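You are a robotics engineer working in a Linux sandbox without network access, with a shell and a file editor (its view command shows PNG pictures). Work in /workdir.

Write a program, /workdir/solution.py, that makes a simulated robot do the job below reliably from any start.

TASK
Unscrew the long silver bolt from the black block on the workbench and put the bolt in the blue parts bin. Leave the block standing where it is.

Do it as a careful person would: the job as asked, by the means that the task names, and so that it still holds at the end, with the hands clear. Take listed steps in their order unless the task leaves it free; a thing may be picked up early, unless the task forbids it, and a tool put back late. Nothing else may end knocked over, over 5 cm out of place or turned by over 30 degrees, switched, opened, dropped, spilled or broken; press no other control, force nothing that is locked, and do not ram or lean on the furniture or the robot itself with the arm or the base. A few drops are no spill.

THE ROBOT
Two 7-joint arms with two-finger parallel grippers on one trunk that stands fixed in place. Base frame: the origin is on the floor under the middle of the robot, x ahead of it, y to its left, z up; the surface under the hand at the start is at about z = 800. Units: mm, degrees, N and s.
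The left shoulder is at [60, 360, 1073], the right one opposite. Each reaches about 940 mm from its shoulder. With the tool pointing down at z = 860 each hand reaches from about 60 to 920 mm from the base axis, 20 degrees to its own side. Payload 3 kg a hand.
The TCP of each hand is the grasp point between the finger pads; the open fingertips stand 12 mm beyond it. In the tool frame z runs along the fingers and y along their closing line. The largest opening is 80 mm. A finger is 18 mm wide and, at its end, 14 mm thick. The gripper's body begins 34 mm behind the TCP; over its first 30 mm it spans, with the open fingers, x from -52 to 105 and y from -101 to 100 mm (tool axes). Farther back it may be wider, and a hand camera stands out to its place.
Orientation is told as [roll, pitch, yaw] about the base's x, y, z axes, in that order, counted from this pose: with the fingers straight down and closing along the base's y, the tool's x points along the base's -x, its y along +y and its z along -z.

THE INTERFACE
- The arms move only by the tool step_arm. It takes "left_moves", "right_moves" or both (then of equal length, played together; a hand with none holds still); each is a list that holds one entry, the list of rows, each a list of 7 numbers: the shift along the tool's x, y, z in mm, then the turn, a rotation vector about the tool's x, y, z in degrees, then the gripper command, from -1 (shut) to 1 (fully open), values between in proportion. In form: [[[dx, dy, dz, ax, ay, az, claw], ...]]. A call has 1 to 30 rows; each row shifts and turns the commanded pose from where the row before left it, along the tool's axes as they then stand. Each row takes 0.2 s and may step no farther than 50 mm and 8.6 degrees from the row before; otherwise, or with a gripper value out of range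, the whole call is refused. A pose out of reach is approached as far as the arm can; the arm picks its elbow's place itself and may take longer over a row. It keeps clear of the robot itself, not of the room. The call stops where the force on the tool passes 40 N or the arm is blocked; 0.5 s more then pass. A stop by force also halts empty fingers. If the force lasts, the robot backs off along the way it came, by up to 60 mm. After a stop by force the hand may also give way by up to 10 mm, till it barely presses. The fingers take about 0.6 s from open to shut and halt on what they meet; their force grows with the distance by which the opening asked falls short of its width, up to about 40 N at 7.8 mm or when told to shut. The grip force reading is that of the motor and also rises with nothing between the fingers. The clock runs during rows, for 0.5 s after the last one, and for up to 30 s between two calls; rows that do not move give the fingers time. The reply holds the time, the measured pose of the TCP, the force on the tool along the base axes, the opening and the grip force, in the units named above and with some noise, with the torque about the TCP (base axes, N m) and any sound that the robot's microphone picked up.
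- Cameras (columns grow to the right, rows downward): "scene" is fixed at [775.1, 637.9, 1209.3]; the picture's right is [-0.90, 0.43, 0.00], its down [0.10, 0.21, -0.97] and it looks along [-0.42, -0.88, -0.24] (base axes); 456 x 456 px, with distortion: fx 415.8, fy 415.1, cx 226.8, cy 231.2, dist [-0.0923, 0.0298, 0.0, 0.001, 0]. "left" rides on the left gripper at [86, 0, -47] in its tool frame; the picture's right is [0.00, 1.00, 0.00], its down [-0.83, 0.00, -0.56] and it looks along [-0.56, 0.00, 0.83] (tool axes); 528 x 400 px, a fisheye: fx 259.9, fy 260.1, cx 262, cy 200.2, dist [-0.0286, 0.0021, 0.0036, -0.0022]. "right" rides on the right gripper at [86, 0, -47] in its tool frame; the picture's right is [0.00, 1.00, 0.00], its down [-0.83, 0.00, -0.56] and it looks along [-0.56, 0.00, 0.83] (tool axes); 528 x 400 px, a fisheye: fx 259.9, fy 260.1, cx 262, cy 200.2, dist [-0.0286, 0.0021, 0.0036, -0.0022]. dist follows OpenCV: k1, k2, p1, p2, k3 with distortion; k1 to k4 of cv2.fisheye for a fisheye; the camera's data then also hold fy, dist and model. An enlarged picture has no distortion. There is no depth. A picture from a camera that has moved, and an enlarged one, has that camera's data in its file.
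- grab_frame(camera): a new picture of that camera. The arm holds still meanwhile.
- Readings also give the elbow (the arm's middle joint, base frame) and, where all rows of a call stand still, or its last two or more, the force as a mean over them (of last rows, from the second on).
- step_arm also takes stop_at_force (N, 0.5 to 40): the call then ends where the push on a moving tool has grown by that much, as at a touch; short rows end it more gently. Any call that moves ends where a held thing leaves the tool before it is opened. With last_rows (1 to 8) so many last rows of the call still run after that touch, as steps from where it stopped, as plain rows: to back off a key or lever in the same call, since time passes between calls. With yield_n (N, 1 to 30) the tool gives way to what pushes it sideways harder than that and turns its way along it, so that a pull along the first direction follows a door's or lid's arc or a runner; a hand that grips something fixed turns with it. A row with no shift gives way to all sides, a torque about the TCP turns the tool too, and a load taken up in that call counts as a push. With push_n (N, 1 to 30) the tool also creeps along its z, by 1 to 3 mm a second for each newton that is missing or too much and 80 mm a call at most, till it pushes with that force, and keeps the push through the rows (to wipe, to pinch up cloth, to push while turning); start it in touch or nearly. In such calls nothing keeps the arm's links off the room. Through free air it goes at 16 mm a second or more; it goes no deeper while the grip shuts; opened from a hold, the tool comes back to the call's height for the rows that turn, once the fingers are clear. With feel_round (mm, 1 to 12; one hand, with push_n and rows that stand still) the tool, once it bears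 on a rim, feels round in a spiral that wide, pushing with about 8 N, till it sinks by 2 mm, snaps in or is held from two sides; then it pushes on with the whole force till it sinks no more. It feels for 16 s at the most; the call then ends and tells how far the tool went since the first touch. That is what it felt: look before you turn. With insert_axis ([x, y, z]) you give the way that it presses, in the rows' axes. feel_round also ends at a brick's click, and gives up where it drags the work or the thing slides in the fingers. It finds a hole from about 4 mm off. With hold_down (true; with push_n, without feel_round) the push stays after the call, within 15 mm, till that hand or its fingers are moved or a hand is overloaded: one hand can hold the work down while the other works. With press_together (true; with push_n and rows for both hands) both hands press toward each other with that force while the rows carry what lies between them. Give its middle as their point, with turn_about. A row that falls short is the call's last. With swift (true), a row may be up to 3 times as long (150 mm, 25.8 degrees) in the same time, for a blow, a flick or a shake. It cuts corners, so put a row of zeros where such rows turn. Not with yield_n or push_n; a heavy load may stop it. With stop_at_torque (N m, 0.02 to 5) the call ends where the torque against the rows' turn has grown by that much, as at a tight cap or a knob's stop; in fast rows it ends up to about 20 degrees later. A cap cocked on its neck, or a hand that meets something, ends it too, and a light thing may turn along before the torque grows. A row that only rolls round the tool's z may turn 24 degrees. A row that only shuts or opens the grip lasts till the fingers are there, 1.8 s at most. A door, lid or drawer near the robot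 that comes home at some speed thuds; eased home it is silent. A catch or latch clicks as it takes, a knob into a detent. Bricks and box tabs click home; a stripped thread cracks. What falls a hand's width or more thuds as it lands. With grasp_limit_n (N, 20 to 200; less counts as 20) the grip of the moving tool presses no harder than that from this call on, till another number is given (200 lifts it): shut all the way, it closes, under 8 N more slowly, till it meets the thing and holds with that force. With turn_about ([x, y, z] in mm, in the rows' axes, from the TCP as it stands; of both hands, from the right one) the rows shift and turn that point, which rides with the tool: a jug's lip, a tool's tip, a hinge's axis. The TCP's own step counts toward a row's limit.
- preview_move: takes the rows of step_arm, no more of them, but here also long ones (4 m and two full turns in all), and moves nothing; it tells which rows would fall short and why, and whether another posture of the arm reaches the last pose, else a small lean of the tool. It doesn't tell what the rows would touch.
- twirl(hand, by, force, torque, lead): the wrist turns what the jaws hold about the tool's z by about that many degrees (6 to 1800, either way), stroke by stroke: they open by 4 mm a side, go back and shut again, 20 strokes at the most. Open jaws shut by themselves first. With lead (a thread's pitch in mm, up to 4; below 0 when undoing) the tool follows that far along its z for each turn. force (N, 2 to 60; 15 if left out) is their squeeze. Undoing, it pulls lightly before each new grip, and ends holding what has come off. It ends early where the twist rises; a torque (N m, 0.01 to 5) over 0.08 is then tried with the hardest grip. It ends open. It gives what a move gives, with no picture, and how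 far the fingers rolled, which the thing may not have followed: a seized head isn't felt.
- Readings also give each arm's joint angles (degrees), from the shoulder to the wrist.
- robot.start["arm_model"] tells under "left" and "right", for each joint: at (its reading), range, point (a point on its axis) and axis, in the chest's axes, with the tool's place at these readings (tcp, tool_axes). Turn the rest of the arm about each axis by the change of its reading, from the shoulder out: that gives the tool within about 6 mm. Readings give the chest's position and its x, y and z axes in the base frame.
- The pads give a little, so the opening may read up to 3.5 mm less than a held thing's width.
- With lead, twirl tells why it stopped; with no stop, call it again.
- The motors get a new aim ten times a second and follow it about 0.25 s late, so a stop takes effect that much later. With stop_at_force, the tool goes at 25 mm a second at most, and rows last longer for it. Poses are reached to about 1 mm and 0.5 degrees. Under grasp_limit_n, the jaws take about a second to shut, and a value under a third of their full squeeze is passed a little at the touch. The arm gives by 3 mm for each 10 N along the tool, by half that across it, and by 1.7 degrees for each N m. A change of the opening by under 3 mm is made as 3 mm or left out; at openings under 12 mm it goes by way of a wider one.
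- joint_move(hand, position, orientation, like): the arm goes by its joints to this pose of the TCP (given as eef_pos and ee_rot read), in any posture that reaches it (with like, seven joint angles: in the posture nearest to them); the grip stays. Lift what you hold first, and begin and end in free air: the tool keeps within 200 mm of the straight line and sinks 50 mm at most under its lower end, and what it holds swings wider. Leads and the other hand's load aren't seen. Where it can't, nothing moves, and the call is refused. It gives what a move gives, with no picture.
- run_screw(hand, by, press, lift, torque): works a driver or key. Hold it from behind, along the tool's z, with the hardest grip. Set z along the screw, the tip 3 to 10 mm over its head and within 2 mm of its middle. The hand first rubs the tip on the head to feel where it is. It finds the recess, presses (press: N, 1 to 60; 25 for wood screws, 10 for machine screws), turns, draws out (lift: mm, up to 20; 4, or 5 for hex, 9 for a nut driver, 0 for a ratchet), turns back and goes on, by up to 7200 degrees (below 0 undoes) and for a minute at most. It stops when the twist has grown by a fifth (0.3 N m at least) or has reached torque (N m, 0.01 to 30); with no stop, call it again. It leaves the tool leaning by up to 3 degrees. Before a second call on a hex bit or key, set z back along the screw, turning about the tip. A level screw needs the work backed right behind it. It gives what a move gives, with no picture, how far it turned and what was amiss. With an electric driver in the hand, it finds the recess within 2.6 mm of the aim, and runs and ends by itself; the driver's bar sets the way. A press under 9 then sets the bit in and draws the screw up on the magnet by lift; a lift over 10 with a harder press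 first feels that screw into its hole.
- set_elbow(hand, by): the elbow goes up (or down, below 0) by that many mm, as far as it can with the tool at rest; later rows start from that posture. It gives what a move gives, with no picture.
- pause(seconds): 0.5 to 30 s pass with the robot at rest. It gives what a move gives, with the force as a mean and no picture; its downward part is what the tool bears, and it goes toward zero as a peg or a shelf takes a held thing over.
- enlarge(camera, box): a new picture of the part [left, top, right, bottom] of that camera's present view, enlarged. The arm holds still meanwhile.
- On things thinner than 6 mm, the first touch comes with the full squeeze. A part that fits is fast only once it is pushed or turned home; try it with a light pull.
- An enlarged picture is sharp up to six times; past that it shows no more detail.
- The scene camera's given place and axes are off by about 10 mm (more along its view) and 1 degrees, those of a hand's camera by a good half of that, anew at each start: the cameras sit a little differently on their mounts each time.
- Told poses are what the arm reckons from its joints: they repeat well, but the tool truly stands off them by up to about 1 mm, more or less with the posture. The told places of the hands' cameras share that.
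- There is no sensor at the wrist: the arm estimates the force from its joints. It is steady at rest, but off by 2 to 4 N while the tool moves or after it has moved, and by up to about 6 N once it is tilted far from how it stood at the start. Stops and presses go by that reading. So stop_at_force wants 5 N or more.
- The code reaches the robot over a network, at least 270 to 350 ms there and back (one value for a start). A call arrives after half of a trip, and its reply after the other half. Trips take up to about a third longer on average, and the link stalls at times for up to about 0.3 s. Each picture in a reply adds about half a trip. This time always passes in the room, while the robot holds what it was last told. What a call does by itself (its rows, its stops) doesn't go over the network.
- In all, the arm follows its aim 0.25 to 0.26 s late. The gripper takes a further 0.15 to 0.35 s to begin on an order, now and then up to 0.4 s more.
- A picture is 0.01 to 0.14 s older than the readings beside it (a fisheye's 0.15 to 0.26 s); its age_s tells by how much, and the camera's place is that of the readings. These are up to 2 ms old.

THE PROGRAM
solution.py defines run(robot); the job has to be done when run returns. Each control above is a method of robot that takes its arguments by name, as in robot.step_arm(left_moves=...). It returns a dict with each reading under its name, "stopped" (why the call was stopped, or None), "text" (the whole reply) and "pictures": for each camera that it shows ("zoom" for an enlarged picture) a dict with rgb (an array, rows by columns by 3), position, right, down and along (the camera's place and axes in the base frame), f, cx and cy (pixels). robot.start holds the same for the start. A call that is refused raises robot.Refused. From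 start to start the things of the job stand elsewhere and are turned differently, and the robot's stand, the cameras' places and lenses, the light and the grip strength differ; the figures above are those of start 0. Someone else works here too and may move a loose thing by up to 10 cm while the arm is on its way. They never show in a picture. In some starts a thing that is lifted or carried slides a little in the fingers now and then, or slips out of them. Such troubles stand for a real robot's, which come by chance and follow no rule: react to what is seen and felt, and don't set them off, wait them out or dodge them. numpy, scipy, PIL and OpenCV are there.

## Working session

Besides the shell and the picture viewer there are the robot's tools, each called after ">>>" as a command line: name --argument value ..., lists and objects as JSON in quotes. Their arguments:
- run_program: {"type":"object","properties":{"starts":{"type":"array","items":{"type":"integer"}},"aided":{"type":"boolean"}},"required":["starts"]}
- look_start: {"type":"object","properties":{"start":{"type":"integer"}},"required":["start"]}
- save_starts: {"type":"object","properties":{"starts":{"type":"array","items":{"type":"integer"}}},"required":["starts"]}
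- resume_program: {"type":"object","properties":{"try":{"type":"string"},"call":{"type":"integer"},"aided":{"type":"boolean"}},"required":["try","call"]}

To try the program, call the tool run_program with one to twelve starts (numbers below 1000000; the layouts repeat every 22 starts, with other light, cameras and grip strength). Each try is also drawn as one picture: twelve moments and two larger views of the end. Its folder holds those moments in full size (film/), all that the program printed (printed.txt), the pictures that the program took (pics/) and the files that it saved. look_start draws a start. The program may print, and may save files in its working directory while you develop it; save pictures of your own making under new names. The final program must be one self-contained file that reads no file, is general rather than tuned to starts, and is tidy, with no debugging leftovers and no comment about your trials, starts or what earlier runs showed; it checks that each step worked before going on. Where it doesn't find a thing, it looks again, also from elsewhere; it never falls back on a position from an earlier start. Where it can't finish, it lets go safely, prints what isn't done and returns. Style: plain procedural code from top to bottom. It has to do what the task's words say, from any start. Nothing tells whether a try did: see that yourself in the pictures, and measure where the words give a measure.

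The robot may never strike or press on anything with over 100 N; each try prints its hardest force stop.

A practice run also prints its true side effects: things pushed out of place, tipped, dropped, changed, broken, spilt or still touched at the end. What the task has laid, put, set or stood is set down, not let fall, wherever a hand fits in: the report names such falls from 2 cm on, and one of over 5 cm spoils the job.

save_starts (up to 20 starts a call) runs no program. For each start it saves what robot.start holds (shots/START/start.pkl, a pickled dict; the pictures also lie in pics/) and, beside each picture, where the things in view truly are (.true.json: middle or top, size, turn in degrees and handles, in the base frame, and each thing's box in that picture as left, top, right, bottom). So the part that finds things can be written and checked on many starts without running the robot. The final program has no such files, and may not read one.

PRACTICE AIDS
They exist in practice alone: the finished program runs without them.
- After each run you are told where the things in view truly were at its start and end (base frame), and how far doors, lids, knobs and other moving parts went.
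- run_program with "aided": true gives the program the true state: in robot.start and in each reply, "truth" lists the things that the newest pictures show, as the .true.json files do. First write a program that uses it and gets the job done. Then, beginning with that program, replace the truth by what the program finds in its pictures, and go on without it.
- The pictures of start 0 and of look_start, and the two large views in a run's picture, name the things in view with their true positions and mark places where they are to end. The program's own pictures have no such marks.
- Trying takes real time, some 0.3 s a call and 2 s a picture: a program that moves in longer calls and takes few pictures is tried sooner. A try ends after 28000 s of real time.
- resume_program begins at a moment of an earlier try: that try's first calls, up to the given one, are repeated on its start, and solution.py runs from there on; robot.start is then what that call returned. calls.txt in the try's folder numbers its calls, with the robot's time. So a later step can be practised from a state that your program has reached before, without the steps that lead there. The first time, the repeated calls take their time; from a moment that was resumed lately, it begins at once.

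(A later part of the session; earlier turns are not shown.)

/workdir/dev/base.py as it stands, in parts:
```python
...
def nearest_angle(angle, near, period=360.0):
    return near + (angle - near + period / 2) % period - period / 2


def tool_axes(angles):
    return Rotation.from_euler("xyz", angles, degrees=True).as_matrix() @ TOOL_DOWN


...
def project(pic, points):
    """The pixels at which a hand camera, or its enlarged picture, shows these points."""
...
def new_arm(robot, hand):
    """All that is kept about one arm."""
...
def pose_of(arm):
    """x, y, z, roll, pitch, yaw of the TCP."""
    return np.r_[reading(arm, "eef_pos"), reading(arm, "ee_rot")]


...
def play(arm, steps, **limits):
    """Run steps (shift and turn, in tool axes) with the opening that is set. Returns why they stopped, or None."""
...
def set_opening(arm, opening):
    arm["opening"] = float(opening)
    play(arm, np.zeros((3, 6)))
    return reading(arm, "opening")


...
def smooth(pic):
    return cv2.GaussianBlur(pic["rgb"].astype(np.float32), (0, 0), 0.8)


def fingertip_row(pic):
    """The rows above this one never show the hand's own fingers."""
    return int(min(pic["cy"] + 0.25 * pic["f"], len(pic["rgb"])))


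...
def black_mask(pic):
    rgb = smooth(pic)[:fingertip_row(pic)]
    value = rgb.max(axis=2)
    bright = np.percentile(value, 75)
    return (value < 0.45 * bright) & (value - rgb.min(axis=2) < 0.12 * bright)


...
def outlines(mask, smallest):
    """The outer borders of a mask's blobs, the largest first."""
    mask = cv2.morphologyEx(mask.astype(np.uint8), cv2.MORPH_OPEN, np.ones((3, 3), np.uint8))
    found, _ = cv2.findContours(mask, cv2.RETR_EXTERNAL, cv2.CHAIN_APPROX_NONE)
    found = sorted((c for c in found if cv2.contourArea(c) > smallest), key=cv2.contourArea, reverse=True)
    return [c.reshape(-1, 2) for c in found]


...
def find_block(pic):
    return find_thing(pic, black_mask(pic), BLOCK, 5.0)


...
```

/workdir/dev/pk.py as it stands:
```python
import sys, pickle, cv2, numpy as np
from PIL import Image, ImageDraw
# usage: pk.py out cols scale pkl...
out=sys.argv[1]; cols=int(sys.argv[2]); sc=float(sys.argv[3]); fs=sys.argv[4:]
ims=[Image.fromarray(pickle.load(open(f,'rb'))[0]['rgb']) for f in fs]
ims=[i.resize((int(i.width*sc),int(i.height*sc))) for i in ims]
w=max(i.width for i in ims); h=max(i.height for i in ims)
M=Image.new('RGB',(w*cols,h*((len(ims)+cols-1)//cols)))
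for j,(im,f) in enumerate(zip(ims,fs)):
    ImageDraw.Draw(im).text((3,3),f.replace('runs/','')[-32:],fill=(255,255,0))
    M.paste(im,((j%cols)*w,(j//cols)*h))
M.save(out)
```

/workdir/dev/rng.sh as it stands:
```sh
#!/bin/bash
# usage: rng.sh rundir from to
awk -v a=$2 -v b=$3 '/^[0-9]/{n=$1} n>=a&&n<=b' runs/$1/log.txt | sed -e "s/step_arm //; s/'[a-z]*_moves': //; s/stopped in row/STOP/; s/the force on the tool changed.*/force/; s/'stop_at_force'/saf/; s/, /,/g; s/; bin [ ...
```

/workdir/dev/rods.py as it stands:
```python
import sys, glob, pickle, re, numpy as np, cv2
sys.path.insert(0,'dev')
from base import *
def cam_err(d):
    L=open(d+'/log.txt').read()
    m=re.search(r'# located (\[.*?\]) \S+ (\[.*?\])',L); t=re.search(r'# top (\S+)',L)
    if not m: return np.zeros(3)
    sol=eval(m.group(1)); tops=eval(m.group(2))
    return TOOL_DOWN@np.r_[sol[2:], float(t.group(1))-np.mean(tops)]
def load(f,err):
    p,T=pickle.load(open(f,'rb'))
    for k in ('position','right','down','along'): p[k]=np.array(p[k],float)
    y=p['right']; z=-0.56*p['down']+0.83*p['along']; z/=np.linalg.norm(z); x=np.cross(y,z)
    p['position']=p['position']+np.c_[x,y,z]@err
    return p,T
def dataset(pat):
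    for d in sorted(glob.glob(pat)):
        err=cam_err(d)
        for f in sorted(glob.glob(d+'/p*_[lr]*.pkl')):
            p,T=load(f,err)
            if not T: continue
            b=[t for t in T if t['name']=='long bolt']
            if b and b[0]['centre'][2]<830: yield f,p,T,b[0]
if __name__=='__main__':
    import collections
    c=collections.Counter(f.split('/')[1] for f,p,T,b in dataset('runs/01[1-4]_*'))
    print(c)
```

```bash
cd /workdir; grep -v "^   " runs/017_start1/log.txt | awk '$1>=117 && $1<=160 && $3=="step_arm"' | sed -e "s/step_arm //; s/'[a-z]*_moves': //; s/, /,/g" | cut -c1-200; echo; dev/rng.sh 017_start2 151 189 | grep "rise\|T bolt\|likeness"; dev/rng.sh 017_start9 148 172
```

```text
117 305.4 r {3} [511.0,82.5,943.1] [0.1,-0.4,-119.3] F [3.1,-0.8,-1.3] o 0.0 15.9 j7 -176.0    
118 311.0 r {24} [720.8,-178.6,942.1] [0.4,-0.2,63.5] F [1.1,-0.9,-0.5] o 0.0 16.2 j7 -42.6    
120 312.8 r {2} [730.5,-159.7,999.6] [0.0,0.3,66.0] F [1.4,0.0,-0.7] o 0.0 15.8 j7 -43.8    
122 316.4 r {11} [542.9,147.4,999.0] [0.2,-0.1,67.0] F [1.4,-1.2,-1.0] o 0.0 16.1 j7 -13.2    
124 318.8 r {5} [511.0,82.5,1080.0] [0.0,0.1,99.1] F [2.5,0.3,-1.1] o 0.0 16.1 j7 -49.0    
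126 321.4 r {5} [661.0,82.4,1079.5] [0.1,0.1,95.3] F [2.0,1.3,-1.1] o 0.0 16.1 j7 -52.4    
128 324.2 r {5} [584.6,210.4,1078.8] [0.1,0.0,87.7] F [1.1,-0.8,-1.0] o 0.0 16.0 j7 -37.1    
130 326.1 r {5} [562.4,213.3,1080.8] [-0.1,-0.1,89.0] F [1.2,-1.3,-1.0] o 0.0 15.6 j7 -39.1    ['right hand out of reach,approached as far as the arm can: row 1 (row 1: joint 4 at its end (1 is at the
132 327.7 r {7} [562.0,213.6,1080.5] [0.0,0.0,89.1] F [2.3,-1.0,-1.7] o 0.0 15.8 j7 -39.0    ['right hand out of reach,approached as far as the arm can: row 1 (row 1: joint 4 at its end (1 is at the s
134 329.3 r {9} [561.9,212.7,1080.5] [0.1,0.1,89.1] F [0.4,-0.8,-0.7] o 0.0 16.6 j7 -38.9    ['right hand out of reach,approached as far as the arm can: row 1 (row 1: joint 4 at its end (1 is at the s
136 330.9 r {8} [561.5,212.0,1080.3] [0.3,0.5,88.5] F [1.0,-0.7,-1.9] o 0.0 15.6 j7 -38.0    ['right hand out of reach,approached as far as the arm can: row 1 (row 1: joint 4 at its end (1 is at the s
138 332.4 r {8} [562.7,209.9,1080.0] [0.4,0.6,88.6] F [0.6,-1.2,-1.4] o 0.0 16.1 j7 -38.1    ['right hand out of reach,approached as far as the arm can: row 1 (row 1: joint 4 at its end (1 is at the s
140 334.0 r {8} [562.6,208.9,1079.7] [0.4,0.6,87.7] F [0.5,0.5,-1.8] o 0.0 16.0 j7 -37.4    ['right hand out of reach,approached as far as the arm can: row 1 (row 1: joint 4 at its end (1 is at the sh
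142 335.6 r {12} [563.1,208.1,1079.3] [0.6,1.1,86.2] F [1.3,1.9,-1.5] o 0.0 16.5 j7 -35.3    ['right hand out of reach,approached as far as the arm can: row 1 (row 1: joint 4 at its end (1 is at the s
144 337.4 r {18} [562.7,207.0,1079.5] [0.6,1.0,87.7] F [1.3,0.1,-0.2] o 0.0 16.3 j7 -37.0    ['right hand out of reach,approached as far as the arm can: row 1 (row 1: joint 4 at its end (1 is at the s
146 339.1 r {18} [562.5,207.1,1078.7] [0.8,1.1,88.8] F [1.1,-0.2,-0.5] o 0.0 16.3 j7 -38.0    ['right hand out of reach,approached as far as the arm can: row 1 (row 1: joint 4 at its end (1 is at the 
148 340.8 r {17} [561.7,206.2,1078.9] [0.8,1.0,89.8] F [-0.2,-0.3,-2.1] o 0.0 15.6 j7 -39.3    ['right hand out of reach,approached as far as the arm can: row 1 (row 1: joint 4 at its end (1 is at the
150 342.4 r {17} [562.0,206.1,1077.7] [1.0,1.5,91.3] F [1.6,-0.6,-0.5] o 0.0 16.1 j7 -40.2    ['right hand out of reach,approached as far as the arm can: row 1 (row 1: joint 4 at its end (1 is at the 
152 344.1 r {17} [561.9,204.9,1077.6] [1.4,1.1,92.8] F [1.4,0.2,-0.5] o 0.0 16.2 j7 -42.0    ['right hand out of reach,approached as far as the arm can: row 1 (row 1: joint 4 at its end (1 is at the s
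154 345.8 r {13} [564.1,202.3,1076.2] [1.6,1.5,92.4] F [2.2,0.2,0.2] o 0.0 16.1 j7 -41.6    ['right hand out of reach,approached as far as the arm can: row 1 (row 1: joint 4 at its end (1 is at the sh
156 347.5 r {1} [564.5,202.2,1100.2] [1.5,1.6,92.4] F [0.8,-0.8,-1.5] o 0.0 15.6 j7 -37.3    
158 350.5 l {8} [373.7,238.8,1149.3] [0.1,0.0,0.0] F [-0.2,1.2,-1.6] o 80.1 0.1 j7 16.8    ['left hand out of reach,approached as far as the arm can: row 8 (row 8: the arm would meet the other arm; sh
160 352.1 r {14} [564.6,202.6,1100.3] [1.6,1.5,92.4] F [1.3,-0.2,-0.6] o 0.0 15.6 j7 -37.3    ['right hand out of reach,approached as far as the arm can: row 1 (row 1: the arm would meet the other arm

   T bolt [463,133,890] y-90 t0; block [472,150,834] y-94 t0
   T bolt [464,135,890] y-32 t0; block [455,152,834] y-39 t0
   # rise 60 -0.5 56
   T bolt [465,135,890] y-29 t0; block [446,135,834] y21 t0
   # rise 60 -0.3 113
   T bolt [465,135,890] y-24 t0; block [446,135,834] y25 t0
   # rise 120 -1.4 121
   T bolt [465,135,890] y-22 t2; block [472,152,834] y-87 t0
   # rise 120 -0.5 7
   T bolt [465,135,890] y-22 t2; block [472,152,834] y-87 t0
   T bolt [464,134,894] y-22 t2; block [472,152,834] y-87 t0
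   # likeness 0.6963962
148 grab_frame r {}
   T bolt [513,84,890] y-91 t0; block [521,102,834] y-90 t0
   # fit 8 [523.4,102.9,90.9] 2.2
149 350.1 r {3} [513.2,84.9,916.0] [0.2,-0.1,-59.1] F [0.2,2.3,0.5] o 9.9 29.3
150 353.2 r {11,'push_n': 8} [515.1,85.6,915.7] [0.0,-0.1,0.8] F [2.5,2.9,7.5] o 10.1 29.0
151 grab_frame r {}
   T bolt [516,85,890] y-32 t0; block [506,101,834] y-35 t0
   # fit 8 [506.8,103.4,323.8] 2.5
   # rise 60 -0.3 53
152 355.1 r {3} [515.1,86.0,919.1] [0.1,-0.2,0.8] F [1.3,-0.2,0.1] o 9.9 28.7
153 357.6 r {8} [514.6,86.0,924.2] [-0.1,-0.2,-51.9] F [0.3,1.2,1.0] o 9.9 29.1
154 359.2 r {3} [515.5,84.9,915.7] [-0.2,-0.1,-51.8] F [1.7,1.7,-1.3] o 9.9 29.1
155 361.0 r {3} [515.5,85.2,915.8] [-0.2,-0.2,-52.3] F [1.2,2.8,-0.4] o 20.9 0.1
156 362.1 r {1} [513.8,84.5,915.6] [-0.2,-0.2,-52.3] F [0.1,2.0,0.1] o 20.9 0.1
157 363.1 r {1} [514.1,84.4,915.7] [0.0,0.3,-51.8] F [-0.3,2.8,-0.2] o 20.9 0.0
158 364.9 r {3} [514.2,84.5,915.8] [-0.1,0.3,-51.8] F [0.6,3.3,-0.9] o 9.9 29.2
159 368.0 r {11,'push_n': 11} [514.7,85.9,914.8] [0.5,-0.3,7.9] F [0.8,-0.3,11.1] o 10.1 29.3
160 grab_frame r {}
   T bolt [516,86,890] y-26 t0; block [497,86,834] y24 t0
   # fit 8 [495.2,87.4,24.1] 2.2
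   # rise 60 -1.0 113
161 370.7 r {3} [514.0,86.2,916.8] [0.3,0.1,7.9] F [1.6,0.7,-1.6] o 9.9 28.6
162 378.3 r {30} [514.6,85.2,922.0] [0.1,-0.1,-127.5] F [2.8,1.8,1.3] o 9.9 28.6
163 379.7 r {3} [514.2,85.1,922.0] [-0.1,-0.2,-105.0] F [2.7,-0.3,1.6] o 9.9 28.9
164 381.1 r {3} [514.6,85.2,914.4] [-0.1,-0.3,-105.1] F [1.7,0.2,0.0] o 9.9 28.6
165 382.8 r {3} [514.5,85.2,914.4] [0.0,-0.3,-105.1] F [1.8,0.2,0.2] o 20.9 0.0
166 389.6 r {30} [514.4,85.8,914.4] [0.1,-0.2,36.5] F [3.0,2.1,1.7] o 20.9 0.1
167 391.1 r {3} [514.3,85.9,914.3] [0.1,-0.1,14.8] F [2.6,2.3,-0.4] o 20.9 0.0
168 392.2 r {1} [514.5,85.7,914.3] [0.1,-0.1,15.0] F [2.6,2.2,-0.3] o 20.9 0.1
169 394.0 r {3} [514.5,85.8,915.2] [0.1,-0.2,15.0] F [2.8,1.7,0.9] o 10.1 29.2
170 398.1 r {17,'push_n': 14} [515.3,87.6,914.8] [-0.3,-0.1,115.2] F [1.7,1.2,2.2] o 9.9 29.4   STOP 17 (right hand): the force on the tool 
171 399.9 r {3} [515.3,87.7,914.7] [-0.3,-0.1,115.2] F [1.8,1.2,0.2] o 29.9 0.1
172 401.0 r {1} [515.7,87.2,942.3] [-0.4,-0.1,115.2] F [2.2,0.6,-2.2] o 29.9 0.1
```

View /workdir/runs/017_start1/film.png

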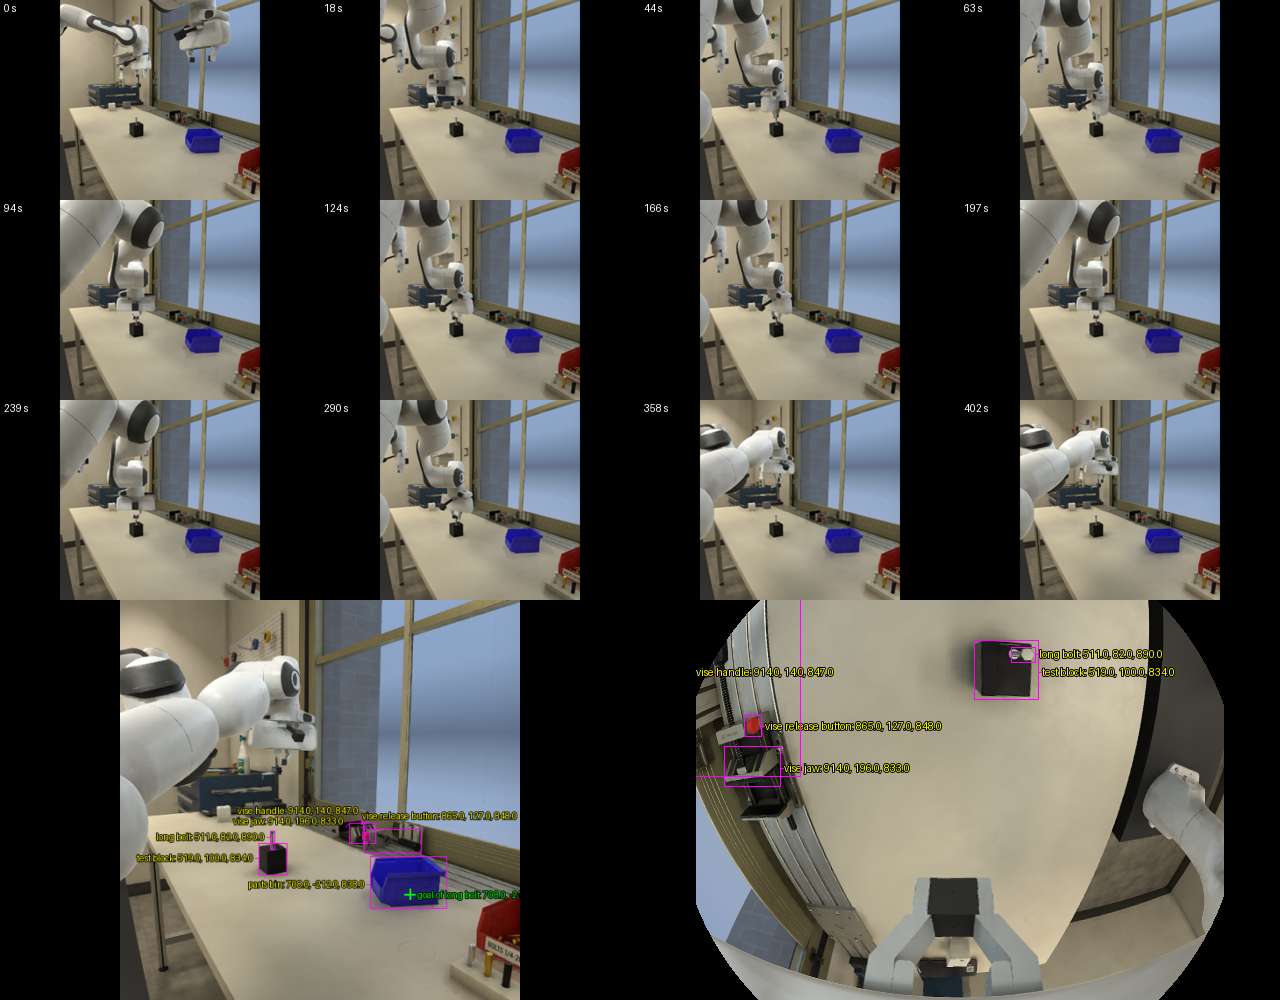

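```bash
cd /workdir; grep -E "^(130|132|142|160) " runs/017_start1/log.txt | cut -c1-1100; python3 - <<'EOF'
import pickle
s=pickle.load(open('/workdir/shots/0/start.pkl','rb'))
m=s['arm_model']['right']
for k in m: print(k, m[k])
EOF
```

```text
130 326.1 step_arm r {'right_moves': 5} [562.4, 213.3, 1080.8] [-0.1, -0.1, 89.0] F [1.2, -1.3, -1.0] o 0.0 15.6 j7 -39.1    ['right hand out of reach, approached as far as the arm can: row 1 (row 1: joint 4 at its end (1 is at the shoulder); short by 6.0 mm and 0.0 degrees)']
132 327.7 step_arm r {'right_moves': 7} [562.0, 213.6, 1080.5] [0.0, 0.0, 89.1] F [2.3, -1.0, -1.7] o 0.0 15.8 j7 -39.0    ['right hand out of reach, approached as far as the arm can: row 1 (row 1: joint 4 at its end (1 is at the shoulder); short by 34.0 mm and 1.0 degrees)']
142 335.6 step_arm r {'right_moves': 12} [563.1, 208.1, 1079.3] [0.6, 1.1, 86.2] F [1.3, 1.9, -1.5] o 0.0 16.5 j7 -35.3    ['right hand out of reach, approached as far as the arm can: row 1 (row 1: joint 4 at its end (1 is at the shoulder); short by 10.0 mm and 6.0 degrees)']
160 352.1 step_arm r {'right_moves': 14} [564.6, 202.6, 1100.3] [1.6, 1.5, 92.4] F [1.3, -0.2, -0.6] o 0.0 15.6 j7 -37.3    ['right hand out of reach, approached as far as the arm can: row 1 (row 1: the arm would meet the other arm; short by 33.0 mm and 7.0 degrees)']
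at [0.27, -39.23, 4.71, 146.16, 3.09, 72.98, 3.0]
range [[-164.0, 164.0], [-99.0, 99.0], [-164.0, 164.0], [6.0, 174.0], [-164.0, 164.0], [-33.0, 179.0], [-209.0, 119.0]]
point [[60.0, -360.0, 0.0], [60.0, -360.0, 0.0], [-139.8, -360.9, 244.8], [-76.2, -353.9, 296.8], [314.3, -328.8, 263.3], [314.3, -328.8, 263.3], [402.3, -324.3, 156.3]]
axis [[0.0, 0.0, 1.0], [-0.0047, 1.0, 0.0], [-0.6324, -0.0029, 0.7746], [-0.0683, 0.9963, -0.0519], [0.955, 0.0502, -0.2924], [-0.0526, 0.9986, -0.0003], [0.0004, -0.0003, -1.0]]
slides [False, False, False, False, False, False, False]
tcp [402.3, -324.3, 56.3]
tool_axes [[-1.0, -0.0003, -0.0004], [-0.0003, 1.0, -0.0003], [0.0004, -0.0003, -1.0]]
```

```bash
cd /workdir; grep -c "out of reach" runs/01[3-7]_*/log.txt | grep -v ":0"; grep -h "out of reach" runs/01[3-7]_*/log.txt | grep -v "joint 4" | sed -e "s/step_arm //; s/'[a-z]*_moves': //; s/, /,/g; s/F \[.*j7/j7/; s/hand out of reach,approached as far as the arm can//" | cut -c1-190 | head -24; dev/rng.sh 017_start2 183 190; grep -n -B8 "# likeness" runs/013_start7/log.txt | cut -c1-140
python3 - <<'EOF'
import json,glob,numpy as np
for s in range(22):
    T=[]
    for f in glob.glob('/workdir/shots/%d/pics/*.true.json'%s):
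        t=json.load(open(f)); T+= t if isinstance(t,list) else t.get('things',t)
    blk=[t['centre'] for t in T if t['name']=='test block'][0]
    bins=[t['centre'] for t in T if t['name']=='parts bin' and t['centre'][1]>-420]
    if not bins: print(s,'nobin'); continue
    b=bins[0]
    d={h:(round(np.hypot(blk[0]-60,blk[1]-y)),round(np.hypot(b[0]-60,b[1]-y))) for h,y in (('l',360),('r',-360))}
    h=min(d,key=lambda k:max(d[k])); print(s,h,d[h],[int(v) for v in b[:2]],end=' | ')
EOF
```

```text
runs/017_start1/log.txt:26
runs/017_start19/log.txt:1
runs/017_start2/log.txt:1
runs/017_start9/log.txt:3
158 350.5 l {8} [373.7,238.8,1149.3] [0.1,0.0,0.0] j7 16.8    ['left : row 8 (row 8: the arm would meet the other arm; short by 20.0 mm and 0.0 degrees)']
160 352.1 r {14} [564.6,202.6,1100.3] [1.6,1.5,92.4] j7 -37.3    ['right : row 1 (row 1: the arm would meet the other arm; short by 33.0 mm and 7.0 degrees)']
167 360.8 l {8} [378.5,226.1,1149.8] [0.2,0.0,0.0] j7 18.3    ['left : row 8 (row 8: the arm would meet the other arm; short by 6.0 mm and 0.0 degrees)']
189 451.1 r {5} [747.7,-2.6,1079.7] [-0.1,0.1,83.5] j7 -54.1    ['right : row 5 (row 5: the arm is stretched; short by 11.0 mm and 1.0 degrees)']
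122 303.6 r {5} [550.9,239.7,1079.4] [-0.1,-0.1,98.4] j7 -42.7    ['right : row 5 (row 5: the arm is stretched; short by 28.0 mm and 2.0 degrees)']
119 299.4 r {5} [590.7,204.1,1078.7] [-0.2,0.3,91.0] j7 -39.6    ['right : row 5 (row 5: the arm is stretched; short by 11.0 mm and 0.0 degrees)']
183 417.4 r {5} [603.8,192.2,1079.3] [-0.1,0.0,93.3] j7 -42.9    ['right : row 5 (row 5: the arm is stretched; short by 29.0 mm and 2.0 degrees)']
227 488.6 r {5} [604.6,191.3,1079.7] [0.2,-0.3,90.9] j7 -42.8    ['right : row 5 (row 5: the arm is stretched; short by 29.0 mm and 3.0 degrees)']
183 409.3 r {3} [464.3,133.9,915.0] [-0.2,-0.1,8.6] F [0.6,1.1,-0.4] o 9.8 35.2
184 413.5 r {17,'push_n': 16} [464.9,135.4,914.5] [-0.4,0.1,128.5] F [-1.8,-1.3,16.4] o 9.8 35.1
185 grab_frame r {}
   T bolt [465,135,890] y-22 t2; block [472,152,834] y-87 t0
   # fit 8 [474.9,151.4,274.2] 1.9
   # rise 120 -0.5 7
186 grab_frame r {}
   T bolt [465,135,890] y-22 t2; block [472,152,834] y-87 t0
187 415.9 r {3} [464.1,134.3,918.8] [-0.1,0.1,128.5] F [0.0,1.9,-2.0] o 9.8 35.4
188 grab_frame r {}
   T bolt [464,134,894] y-22 t2; block [472,152,834] y-87 t0
   # likeness 0.6963962
189 417.4 r {1} [463.6,133.9,942.4] [-0.1,0.0,128.4] F [0.0,0.7,-1.7] o 9.8 34.4
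190 420.2 r {7} [517.1,-23.4,942.4] [0.2,0.0,121.8] F [-0.6,2.9,-0.7] o 0.0 27.0
   # DROP [517.0,-23.0,942.0,0.0,0.0,122.0]
173-   T bolt [462, 134, 890] y-29 t0; bin [568, -139, 838] y-60 t0; block [471, 151, 834] y-95 t0
174-   # fit 8 [474.2, 152.9, 83.0] 1.9
175-   # rise 240 0.3 -10
176-114 grab_frame r {}
177-   T bolt [462, 134, 890] y-29 t0; bin [568, -139, 838] y-60 t0; block [471, 151, 834] y-95 t0
178-115 297.7 step_arm r {'right_moves': 3} [461.0, 133.3, 924.7] [-0.2, 0.1, -119.3] F [2.2, 0.9, -0.7] o 9.9 33.7 j7 -168.4    
179-116 grab_frame r {}
180-   T bolt [461, 134, 899] y-29 t0; bin [568, -139, 838] y-60 t0; block [471, 150, 834] y-95 t0
181:   # likeness 0.040711503
0 r (616, 597) [654, -297] | 1 r (651, 665) [708, -212] | 2 r (654, 545) [587, -221] | 3 l (485, 506) [379, -33] | 4 l (461, 693) [672, 35] | 5 r (616, 697) [661, -7] | 6 r (580, 632) [669, -192] | 7 r (654, 554) [568, -139] | 8 r (580, 454) [497, -237] | 9 r (651, 558) [552, -96] | 10 l (506, 525) [430, -12] | 11 r (580, 630) [657, -160] | 12 r (616, 604) [656, -261] | 13 r (651, 715) [762, -222] | 14 r (616, 598) [618, -145] | 15 r (687, 532) [547, -145] | 16 r (616, 777) [764, -31] | 17 r (654, 817) [827, -79] | 18 r (616, 499) [505, -134] | 19 r (651, 650) [677, -155] | 20 r (654, 604) [602, -94] | 21 r (580, 522) [558, -202] | 
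```

```bash
cd /workdir; (cat dev/base.py; cat <<'EOF'
def run(robot):
    arm = new_arm(robot, "right"); arm["opening"] = 0.0
    for k in range(3):
        p = pose_of(arm); set_opening(arm, 21)
        play(arm, [[0, 0, 0, 0, 0, 10]] * 24)
        here = pose_of(arm)
        play(arm, [[*(tool_axes(here[3:]).T @ (np.r_[p[:2], 915.5] - here[:3])), 0, 0, 0]])
        set_opening(arm, 0)
        play(arm, [np.zeros(6)] * 5 + [[0, 0, 0, 0, 0, -10]] * 24, push_n=8)
        robot.grab_frame(camera="right")
EOF
cat dev/log.py) > solution.py; grep -n "push_n" runs/013_start7/log.txt | tail -1 | cut -c1-80; grep -n "push_n" runs/013_start12/log.txt | tail -1 | cut -c1-80
```

```text
171:112 295.1 step_arm r {'right_moves': 29, 'push_n': 8} [462.1, 133.7, 915.1] 
175:114 303.4 step_arm r {'right_moves': 29, 'push_n': 8} [463.9, 83.4, 914.8] [
```

>>> resume_program --try "013_start7" --call 112 --aided true

```text
start 7: the program ran to its end; ended at 349 s after 18 calls; force stops 0; side effects: bolt is still touched; picture: runs/018_start7/film.png
truly, at the start (base frame, mm): long bolt middle [462.0, 132.0, 880.0], turned -90.0 degrees; parts bin middle [568.0, -139.0, 838.0], turned -60.0 degrees; test block middle [470.0, 150.0, 834.0], turned -90.0 degrees; dowel pin middle [522.0, -429.0, 831.0], turned -90.0 degrees; medium bolt middle [643.0, -401.0, 807.0], turned -76.0 degrees; parts bin middle [664.0, -440.0, 838.0], turned -90.0 degrees; dowel pin middle [522.0, -457.0, 831.0], turned -90.0 degrees; medium bolt middle [683.0, -408.0, 807.0], turned -112.0 degrees; short bolt middle [671.0, -430.0, 814.0], turned -139.0 degrees; medium bolt middle [652.0, -426.0, 807.0], turned -8.0 degrees; short bolt middle [675.0, -428.0, 807.0], turned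 -123.0 degrees; medium bolt middle [683.0, -434.0, 807.0], turned -124.0 degrees; dowel pin middle [522.0, -485.0, 831.0], turned -90.0 degrees; short bolt middle [694.0, -447.0, 807.0], turned 131.0 degrees; medium bolt middle [691.0, -463.0, 810.0], turned 48.0 degrees; medium bolt middle [714.0, -452.0, 807.0], turned -179.0 degrees
truly, at the end (base frame, mm): long bolt middle [463.0, 135.0, 890.0], turned -30.0 degrees; parts bin middle [568.0, -139.0, 838.0], turned -60.0 degrees; test block middle [472.0, 151.0, 834.0], turned -95.0 degrees; vise release button middle [815.0, 177.0, 848.0], slid to -0.0 (shut 0.0, open 6.0); vise handle middle [864.0, 64.0, 847.0], turned to 0.0 degrees (shut 0.0, open 360.0); vise jaw middle [864.0, 246.0, 833.0], slid to 61.6 (shut 0.0, open 97.0)
truly, parts that move: vise release button slides from 0 (shut) to 6 (open) mm: -0 at the start, -0 to -0 on the way, -0 at the end; vise jaw slides from 0 (shut) to 97 (open) mm: 61.6 at the start, 61.6 to 61.6 on the way, 61.6 at the end; vise handle turns from 0 (shut) to 360 (open) degrees: 0 at the start, 0 to 0 on the way, 0 at the end
```

```bash
cd /workdir; cat > dev/lift.py <<'EOF'
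import sys
sys.path.insert(0,'dev')
from rods import *
for d in sorted(glob.glob(sys.argv[1])):
    L=open(d+'/log.txt').read().split('\n'); err=cam_err(d); ns=[]
    for l in L:
        if 'grab_frame' in l: ns.append(int(l.split()[0]))
        if '# likeness' in l:
            (a,Ta),(b,Tb)=[load(glob.glob(d+'/p%03d_*.pkl'%n)[0],err) for n in ns[-2:]]
            zb=[t['centre'][2] for t in Tb if t['name']=='test block'] if Tb else None
            ma,mb=black_mask(a),black_mask(b)
            pa,pb=find_block(a),find_block(b)
            print(d[5:],l.split()[-1][:5],'dz %.0f'%(b['position'][2]-a['position'][2]),'blockz',zb,'shift',None if pa is None or pb is None else np.linalg.norm(pa[:2]-pb[:2]).round(1), 'area %.2f'%(cv2.contourArea(outlines(mb,100)[0])/cv2.contourArea(outlines(ma,100)[0])))
EOF
python3 dev/lift.py 'runs/01[3-7]_start*[0-9]' 2>&1 | grep -v "^Trace\|^  \|Error" ; python3 dev/lift.py 'runs/017_*' | tail -12;  python3 dev/pk.py /tmp/a.png 4 0.75 runs/017_start5/p103* runs/017_start5/p105* runs/017_start19/p105* runs/017_start19/p107* runs/017_start9/p277* runs/017_start9/p279* runs/013_start7/p114* runs/013_start7/p116*
```

```text
013_start11 0.136 dz 10 blockz [834.0] shift 0.5 area 0.87
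013_start12 0.144 dz 10 blockz [834.0] shift 1.4 area 0.87
013_start13 0.183 dz 10 blockz [834.0] shift 0.2 area 0.88
013_start16 0.110 dz 10 blockz [834.0] shift 1.7 area 0.88
013_start17 0.158 dz 10 blockz [834.0] shift 0.8 area 0.88
013_start4 0.683 dz 10 blockz [834.0] shift 3.4 area 0.98
013_start7 0.040 dz 10 blockz [834.0] shift 0.6 area 0.87
013_start8 0.092 dz 10 blockz [834.0] shift 0.2 area 0.88
014_start14 0.126 dz 10 blockz [834.0] shift 0.7 area 0.90
014_start15 0.164 dz 8 blockz [834.0] shift 1.1 area 0.91
014_start18 0.156 dz 10 blockz [834.0] shift 0.9 area 0.87
014_start20 0.150 dz 10 blockz [834.0] shift 1.0 area 0.87
014_start21 0.083 dz 11 blockz [834.0] shift 0.2 area 0.89
015_start14 0.092 dz 9 blockz [834.0] shift None area 0.88
015_start15 0.139 dz 8 blockz [834.0] shift 0.6 area 0.90
015_start18 0.115 dz 10 blockz [834.0] shift None area 0.89
015_start20 0.114 dz 9 blockz [834.0] shift 0.9 area 0.89
015_start21 0.136 dz 10 blockz [834.0] shift 0.3 area 0.89
017_start1 0.174 dz 9 blockz [834.0] shift 0.8 area 0.88
017_start19 0.996 dz 10 blockz [844.0] shift 9.8 area 0.97
017_start19 0.122 dz 9 blockz [834.0] shift 0.3 area 0.88
017_start2 0.112 dz 8 blockz [834.0] shift 2.6 area 0.89
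017_start2 0.696 dz 4 blockz [834.0] shift None area 0.98
017_start5 0.919 dz 11 blockz [843.0] shift 12.7 area 0.91
017_start5 0.050 dz 9 blockz [834.0] shift 1.8 area 0.89
017_start6 0.059 dz 10 blockz [834.0] shift 1.7 area 0.87
017_start6 0.104 dz 14 blockz [834.0] shift 2.5 area 0.91
017_start9 0.149 dz 10 blockz [834.0] shift 0.2 area 0.86
017_start9 0.426 dz 8 blockz [834.0] shift None area 0.99
```

View /tmp/a.png

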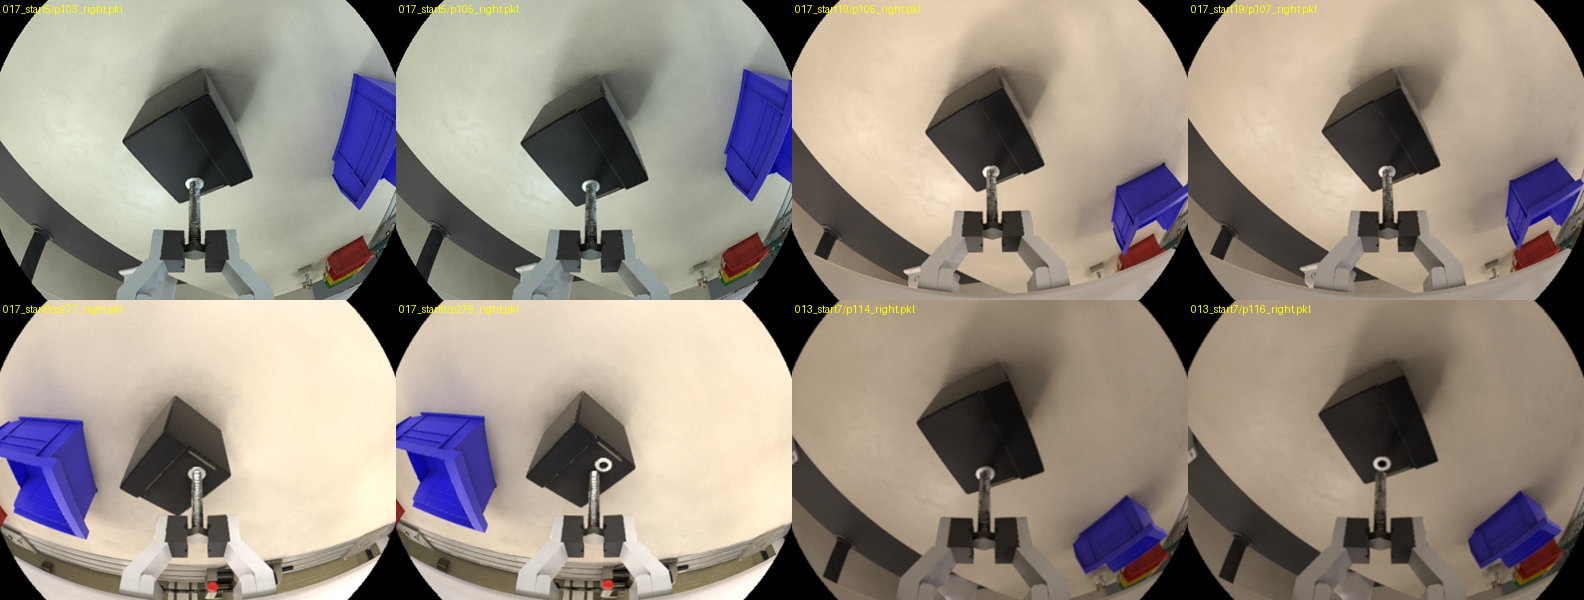

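```bash
cd /workdir; cat > dev/blk.py <<'EOF'
import sys
sys.path.insert(0,'dev')
from rods import *
import base
from multiprocessing import Pool
def one(d):
    err=cam_err(d); out={'far':[], 'near':[]}; fails=[]
    for f in sorted(glob.glob(d+'/p*_[lr]*.pkl'))[:19]:
        p,T=load(f,err if 1 else 0)
        b=[t for t in T or [] if t['name']=='test block']
        if not b: continue
        c=np.array(b[0]['centre']); u,v=project(p,c)[0]
        if not (40<v<fingertip_row(p)-35): continue
        k='near' if p['position'][2]<990 else 'far'
        s=find_block(p)
        rgb=smooth(p); top=project(p,c+[8,10,33])[0].astype(int)
        ratio=rgb[top[1],top[0]].max()/np.percentile(rgb[:fingertip_row(p)].max(axis=2),75)
        out[k].append((np.nan,np.nan,ratio) if s is None else (np.linalg.norm(s[:2]-c[:2]),nearest_angle(s[2]-b[0]['yaw'],0,90),ratio))
        if s is None: fails.append(f.split('/')[-1][:4])
    t=d[5:]
    for k,v in out.items():
        v=np.array(v).reshape(-1,3)
        if len(v): t+=' | %s %d/%d pos %.0f yaw %.0f..%.0f top %.2f'%(k,np.isfinite(v[:,0]).sum(),len(v),np.nanmax(v[:,0]),np.nanmin(v[:,1]),np.nanmax(v[:,1]),v[:,2].max())
    return t+' '+' '.join(fails[:4])
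if __name__=='__main__':
    import warnings; warnings.simplefilter('ignore')
    with Pool(4) as P:
        for t in P.map(one,sorted(sum((glob.glob(a) for a in sys.argv[1:]),[]))): print(t)
EOF
nproc; python3 dev/blk.py 'runs/013_*' 'runs/015_*' 'runs/017_*'
```

```text
2
013_start11 | far 3/3 pos 7 yaw -0..1 top 0.46 | near 16/16 pos 4 yaw -4..6 top 0.18 
013_start12 | far 2/3 pos 12 yaw 0..0 top 0.55 | near 16/16 pos 6 yaw -7..3 top 0.27 p004
013_start13 | far 2/3 pos 8 yaw 0..0 top 0.41 | near 15/15 pos 1 yaw -4..-0 top 0.16 p004
013_start16 | far 3/3 pos 11 yaw -0..1 top 0.57 | near 16/16 pos 3 yaw -4..3 top 0.16 
013_start17 | far 3/3 pos 6 yaw 0..0 top 0.26 | near 16/16 pos 5 yaw -3..2 top 0.52 
013_start4 | far 3/3 pos 19 yaw -0..0 top 0.14 | near 4/4 pos 4 yaw -7..3 top 1.16 
013_start7 | far 2/3 pos 7 yaw -0..0 top 0.13 | near 15/15 pos 4 yaw -2..3 top 0.17 p004
013_start8 | far 3/3 pos 7 yaw -0..0 top 0.53 | near 16/16 pos 2 yaw -7..0 top 0.15 
015_start14 | far 3/3 pos 7 yaw -0..0 top 0.54 | near 15/16 pos 3 yaw -3..5 top 0.18 p116
015_start15 | far 2/3 pos 13 yaw -0..3 top 0.48 | near 15/15 pos 6 yaw -7..1 top 0.19 p004
015_start18 | far 3/3 pos 3 yaw -0..2 top 0.73 | near 14/15 pos 3 yaw -5..2 top 0.16 p112
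015_start20 | far 3/3 pos 13 yaw -0..0 top 0.55 | near 15/15 pos 4 yaw -3..0 top 0.17 
015_start21 | far 6/6 pos 13 yaw -1..1 top 0.63 | near 13/13 pos 3 yaw -3..3 top 0.17 
017_start1 | far 2/3 pos 6 yaw 0..0 top 0.57 | near 16/16 pos 4 yaw -3..3 top 0.16 p004
017_start19 | far 3/3 pos 9 yaw 0..1 top 0.57 | near 16/16 pos 6 yaw -3..3 top 0.27 
017_start2 | far 3/3 pos 4 yaw -0..0 top 0.63 | near 15/15 pos 5 yaw -7..0 top 0.17 
017_start5 | far 3/3 pos 9 yaw -0..0 top 0.70 | near 15/15 pos 5 yaw -5..-0 top 0.20 
017_start6 | far 3/3 pos 6 yaw -0..1 top 0.60 | near 15/15 pos 5 yaw -8..0 top 0.17 
017_start9 | far 2/3 pos 7 yaw -0..0 top 0.43 | near 16/16 pos 5 yaw -2..3 top 0.27 p004
```

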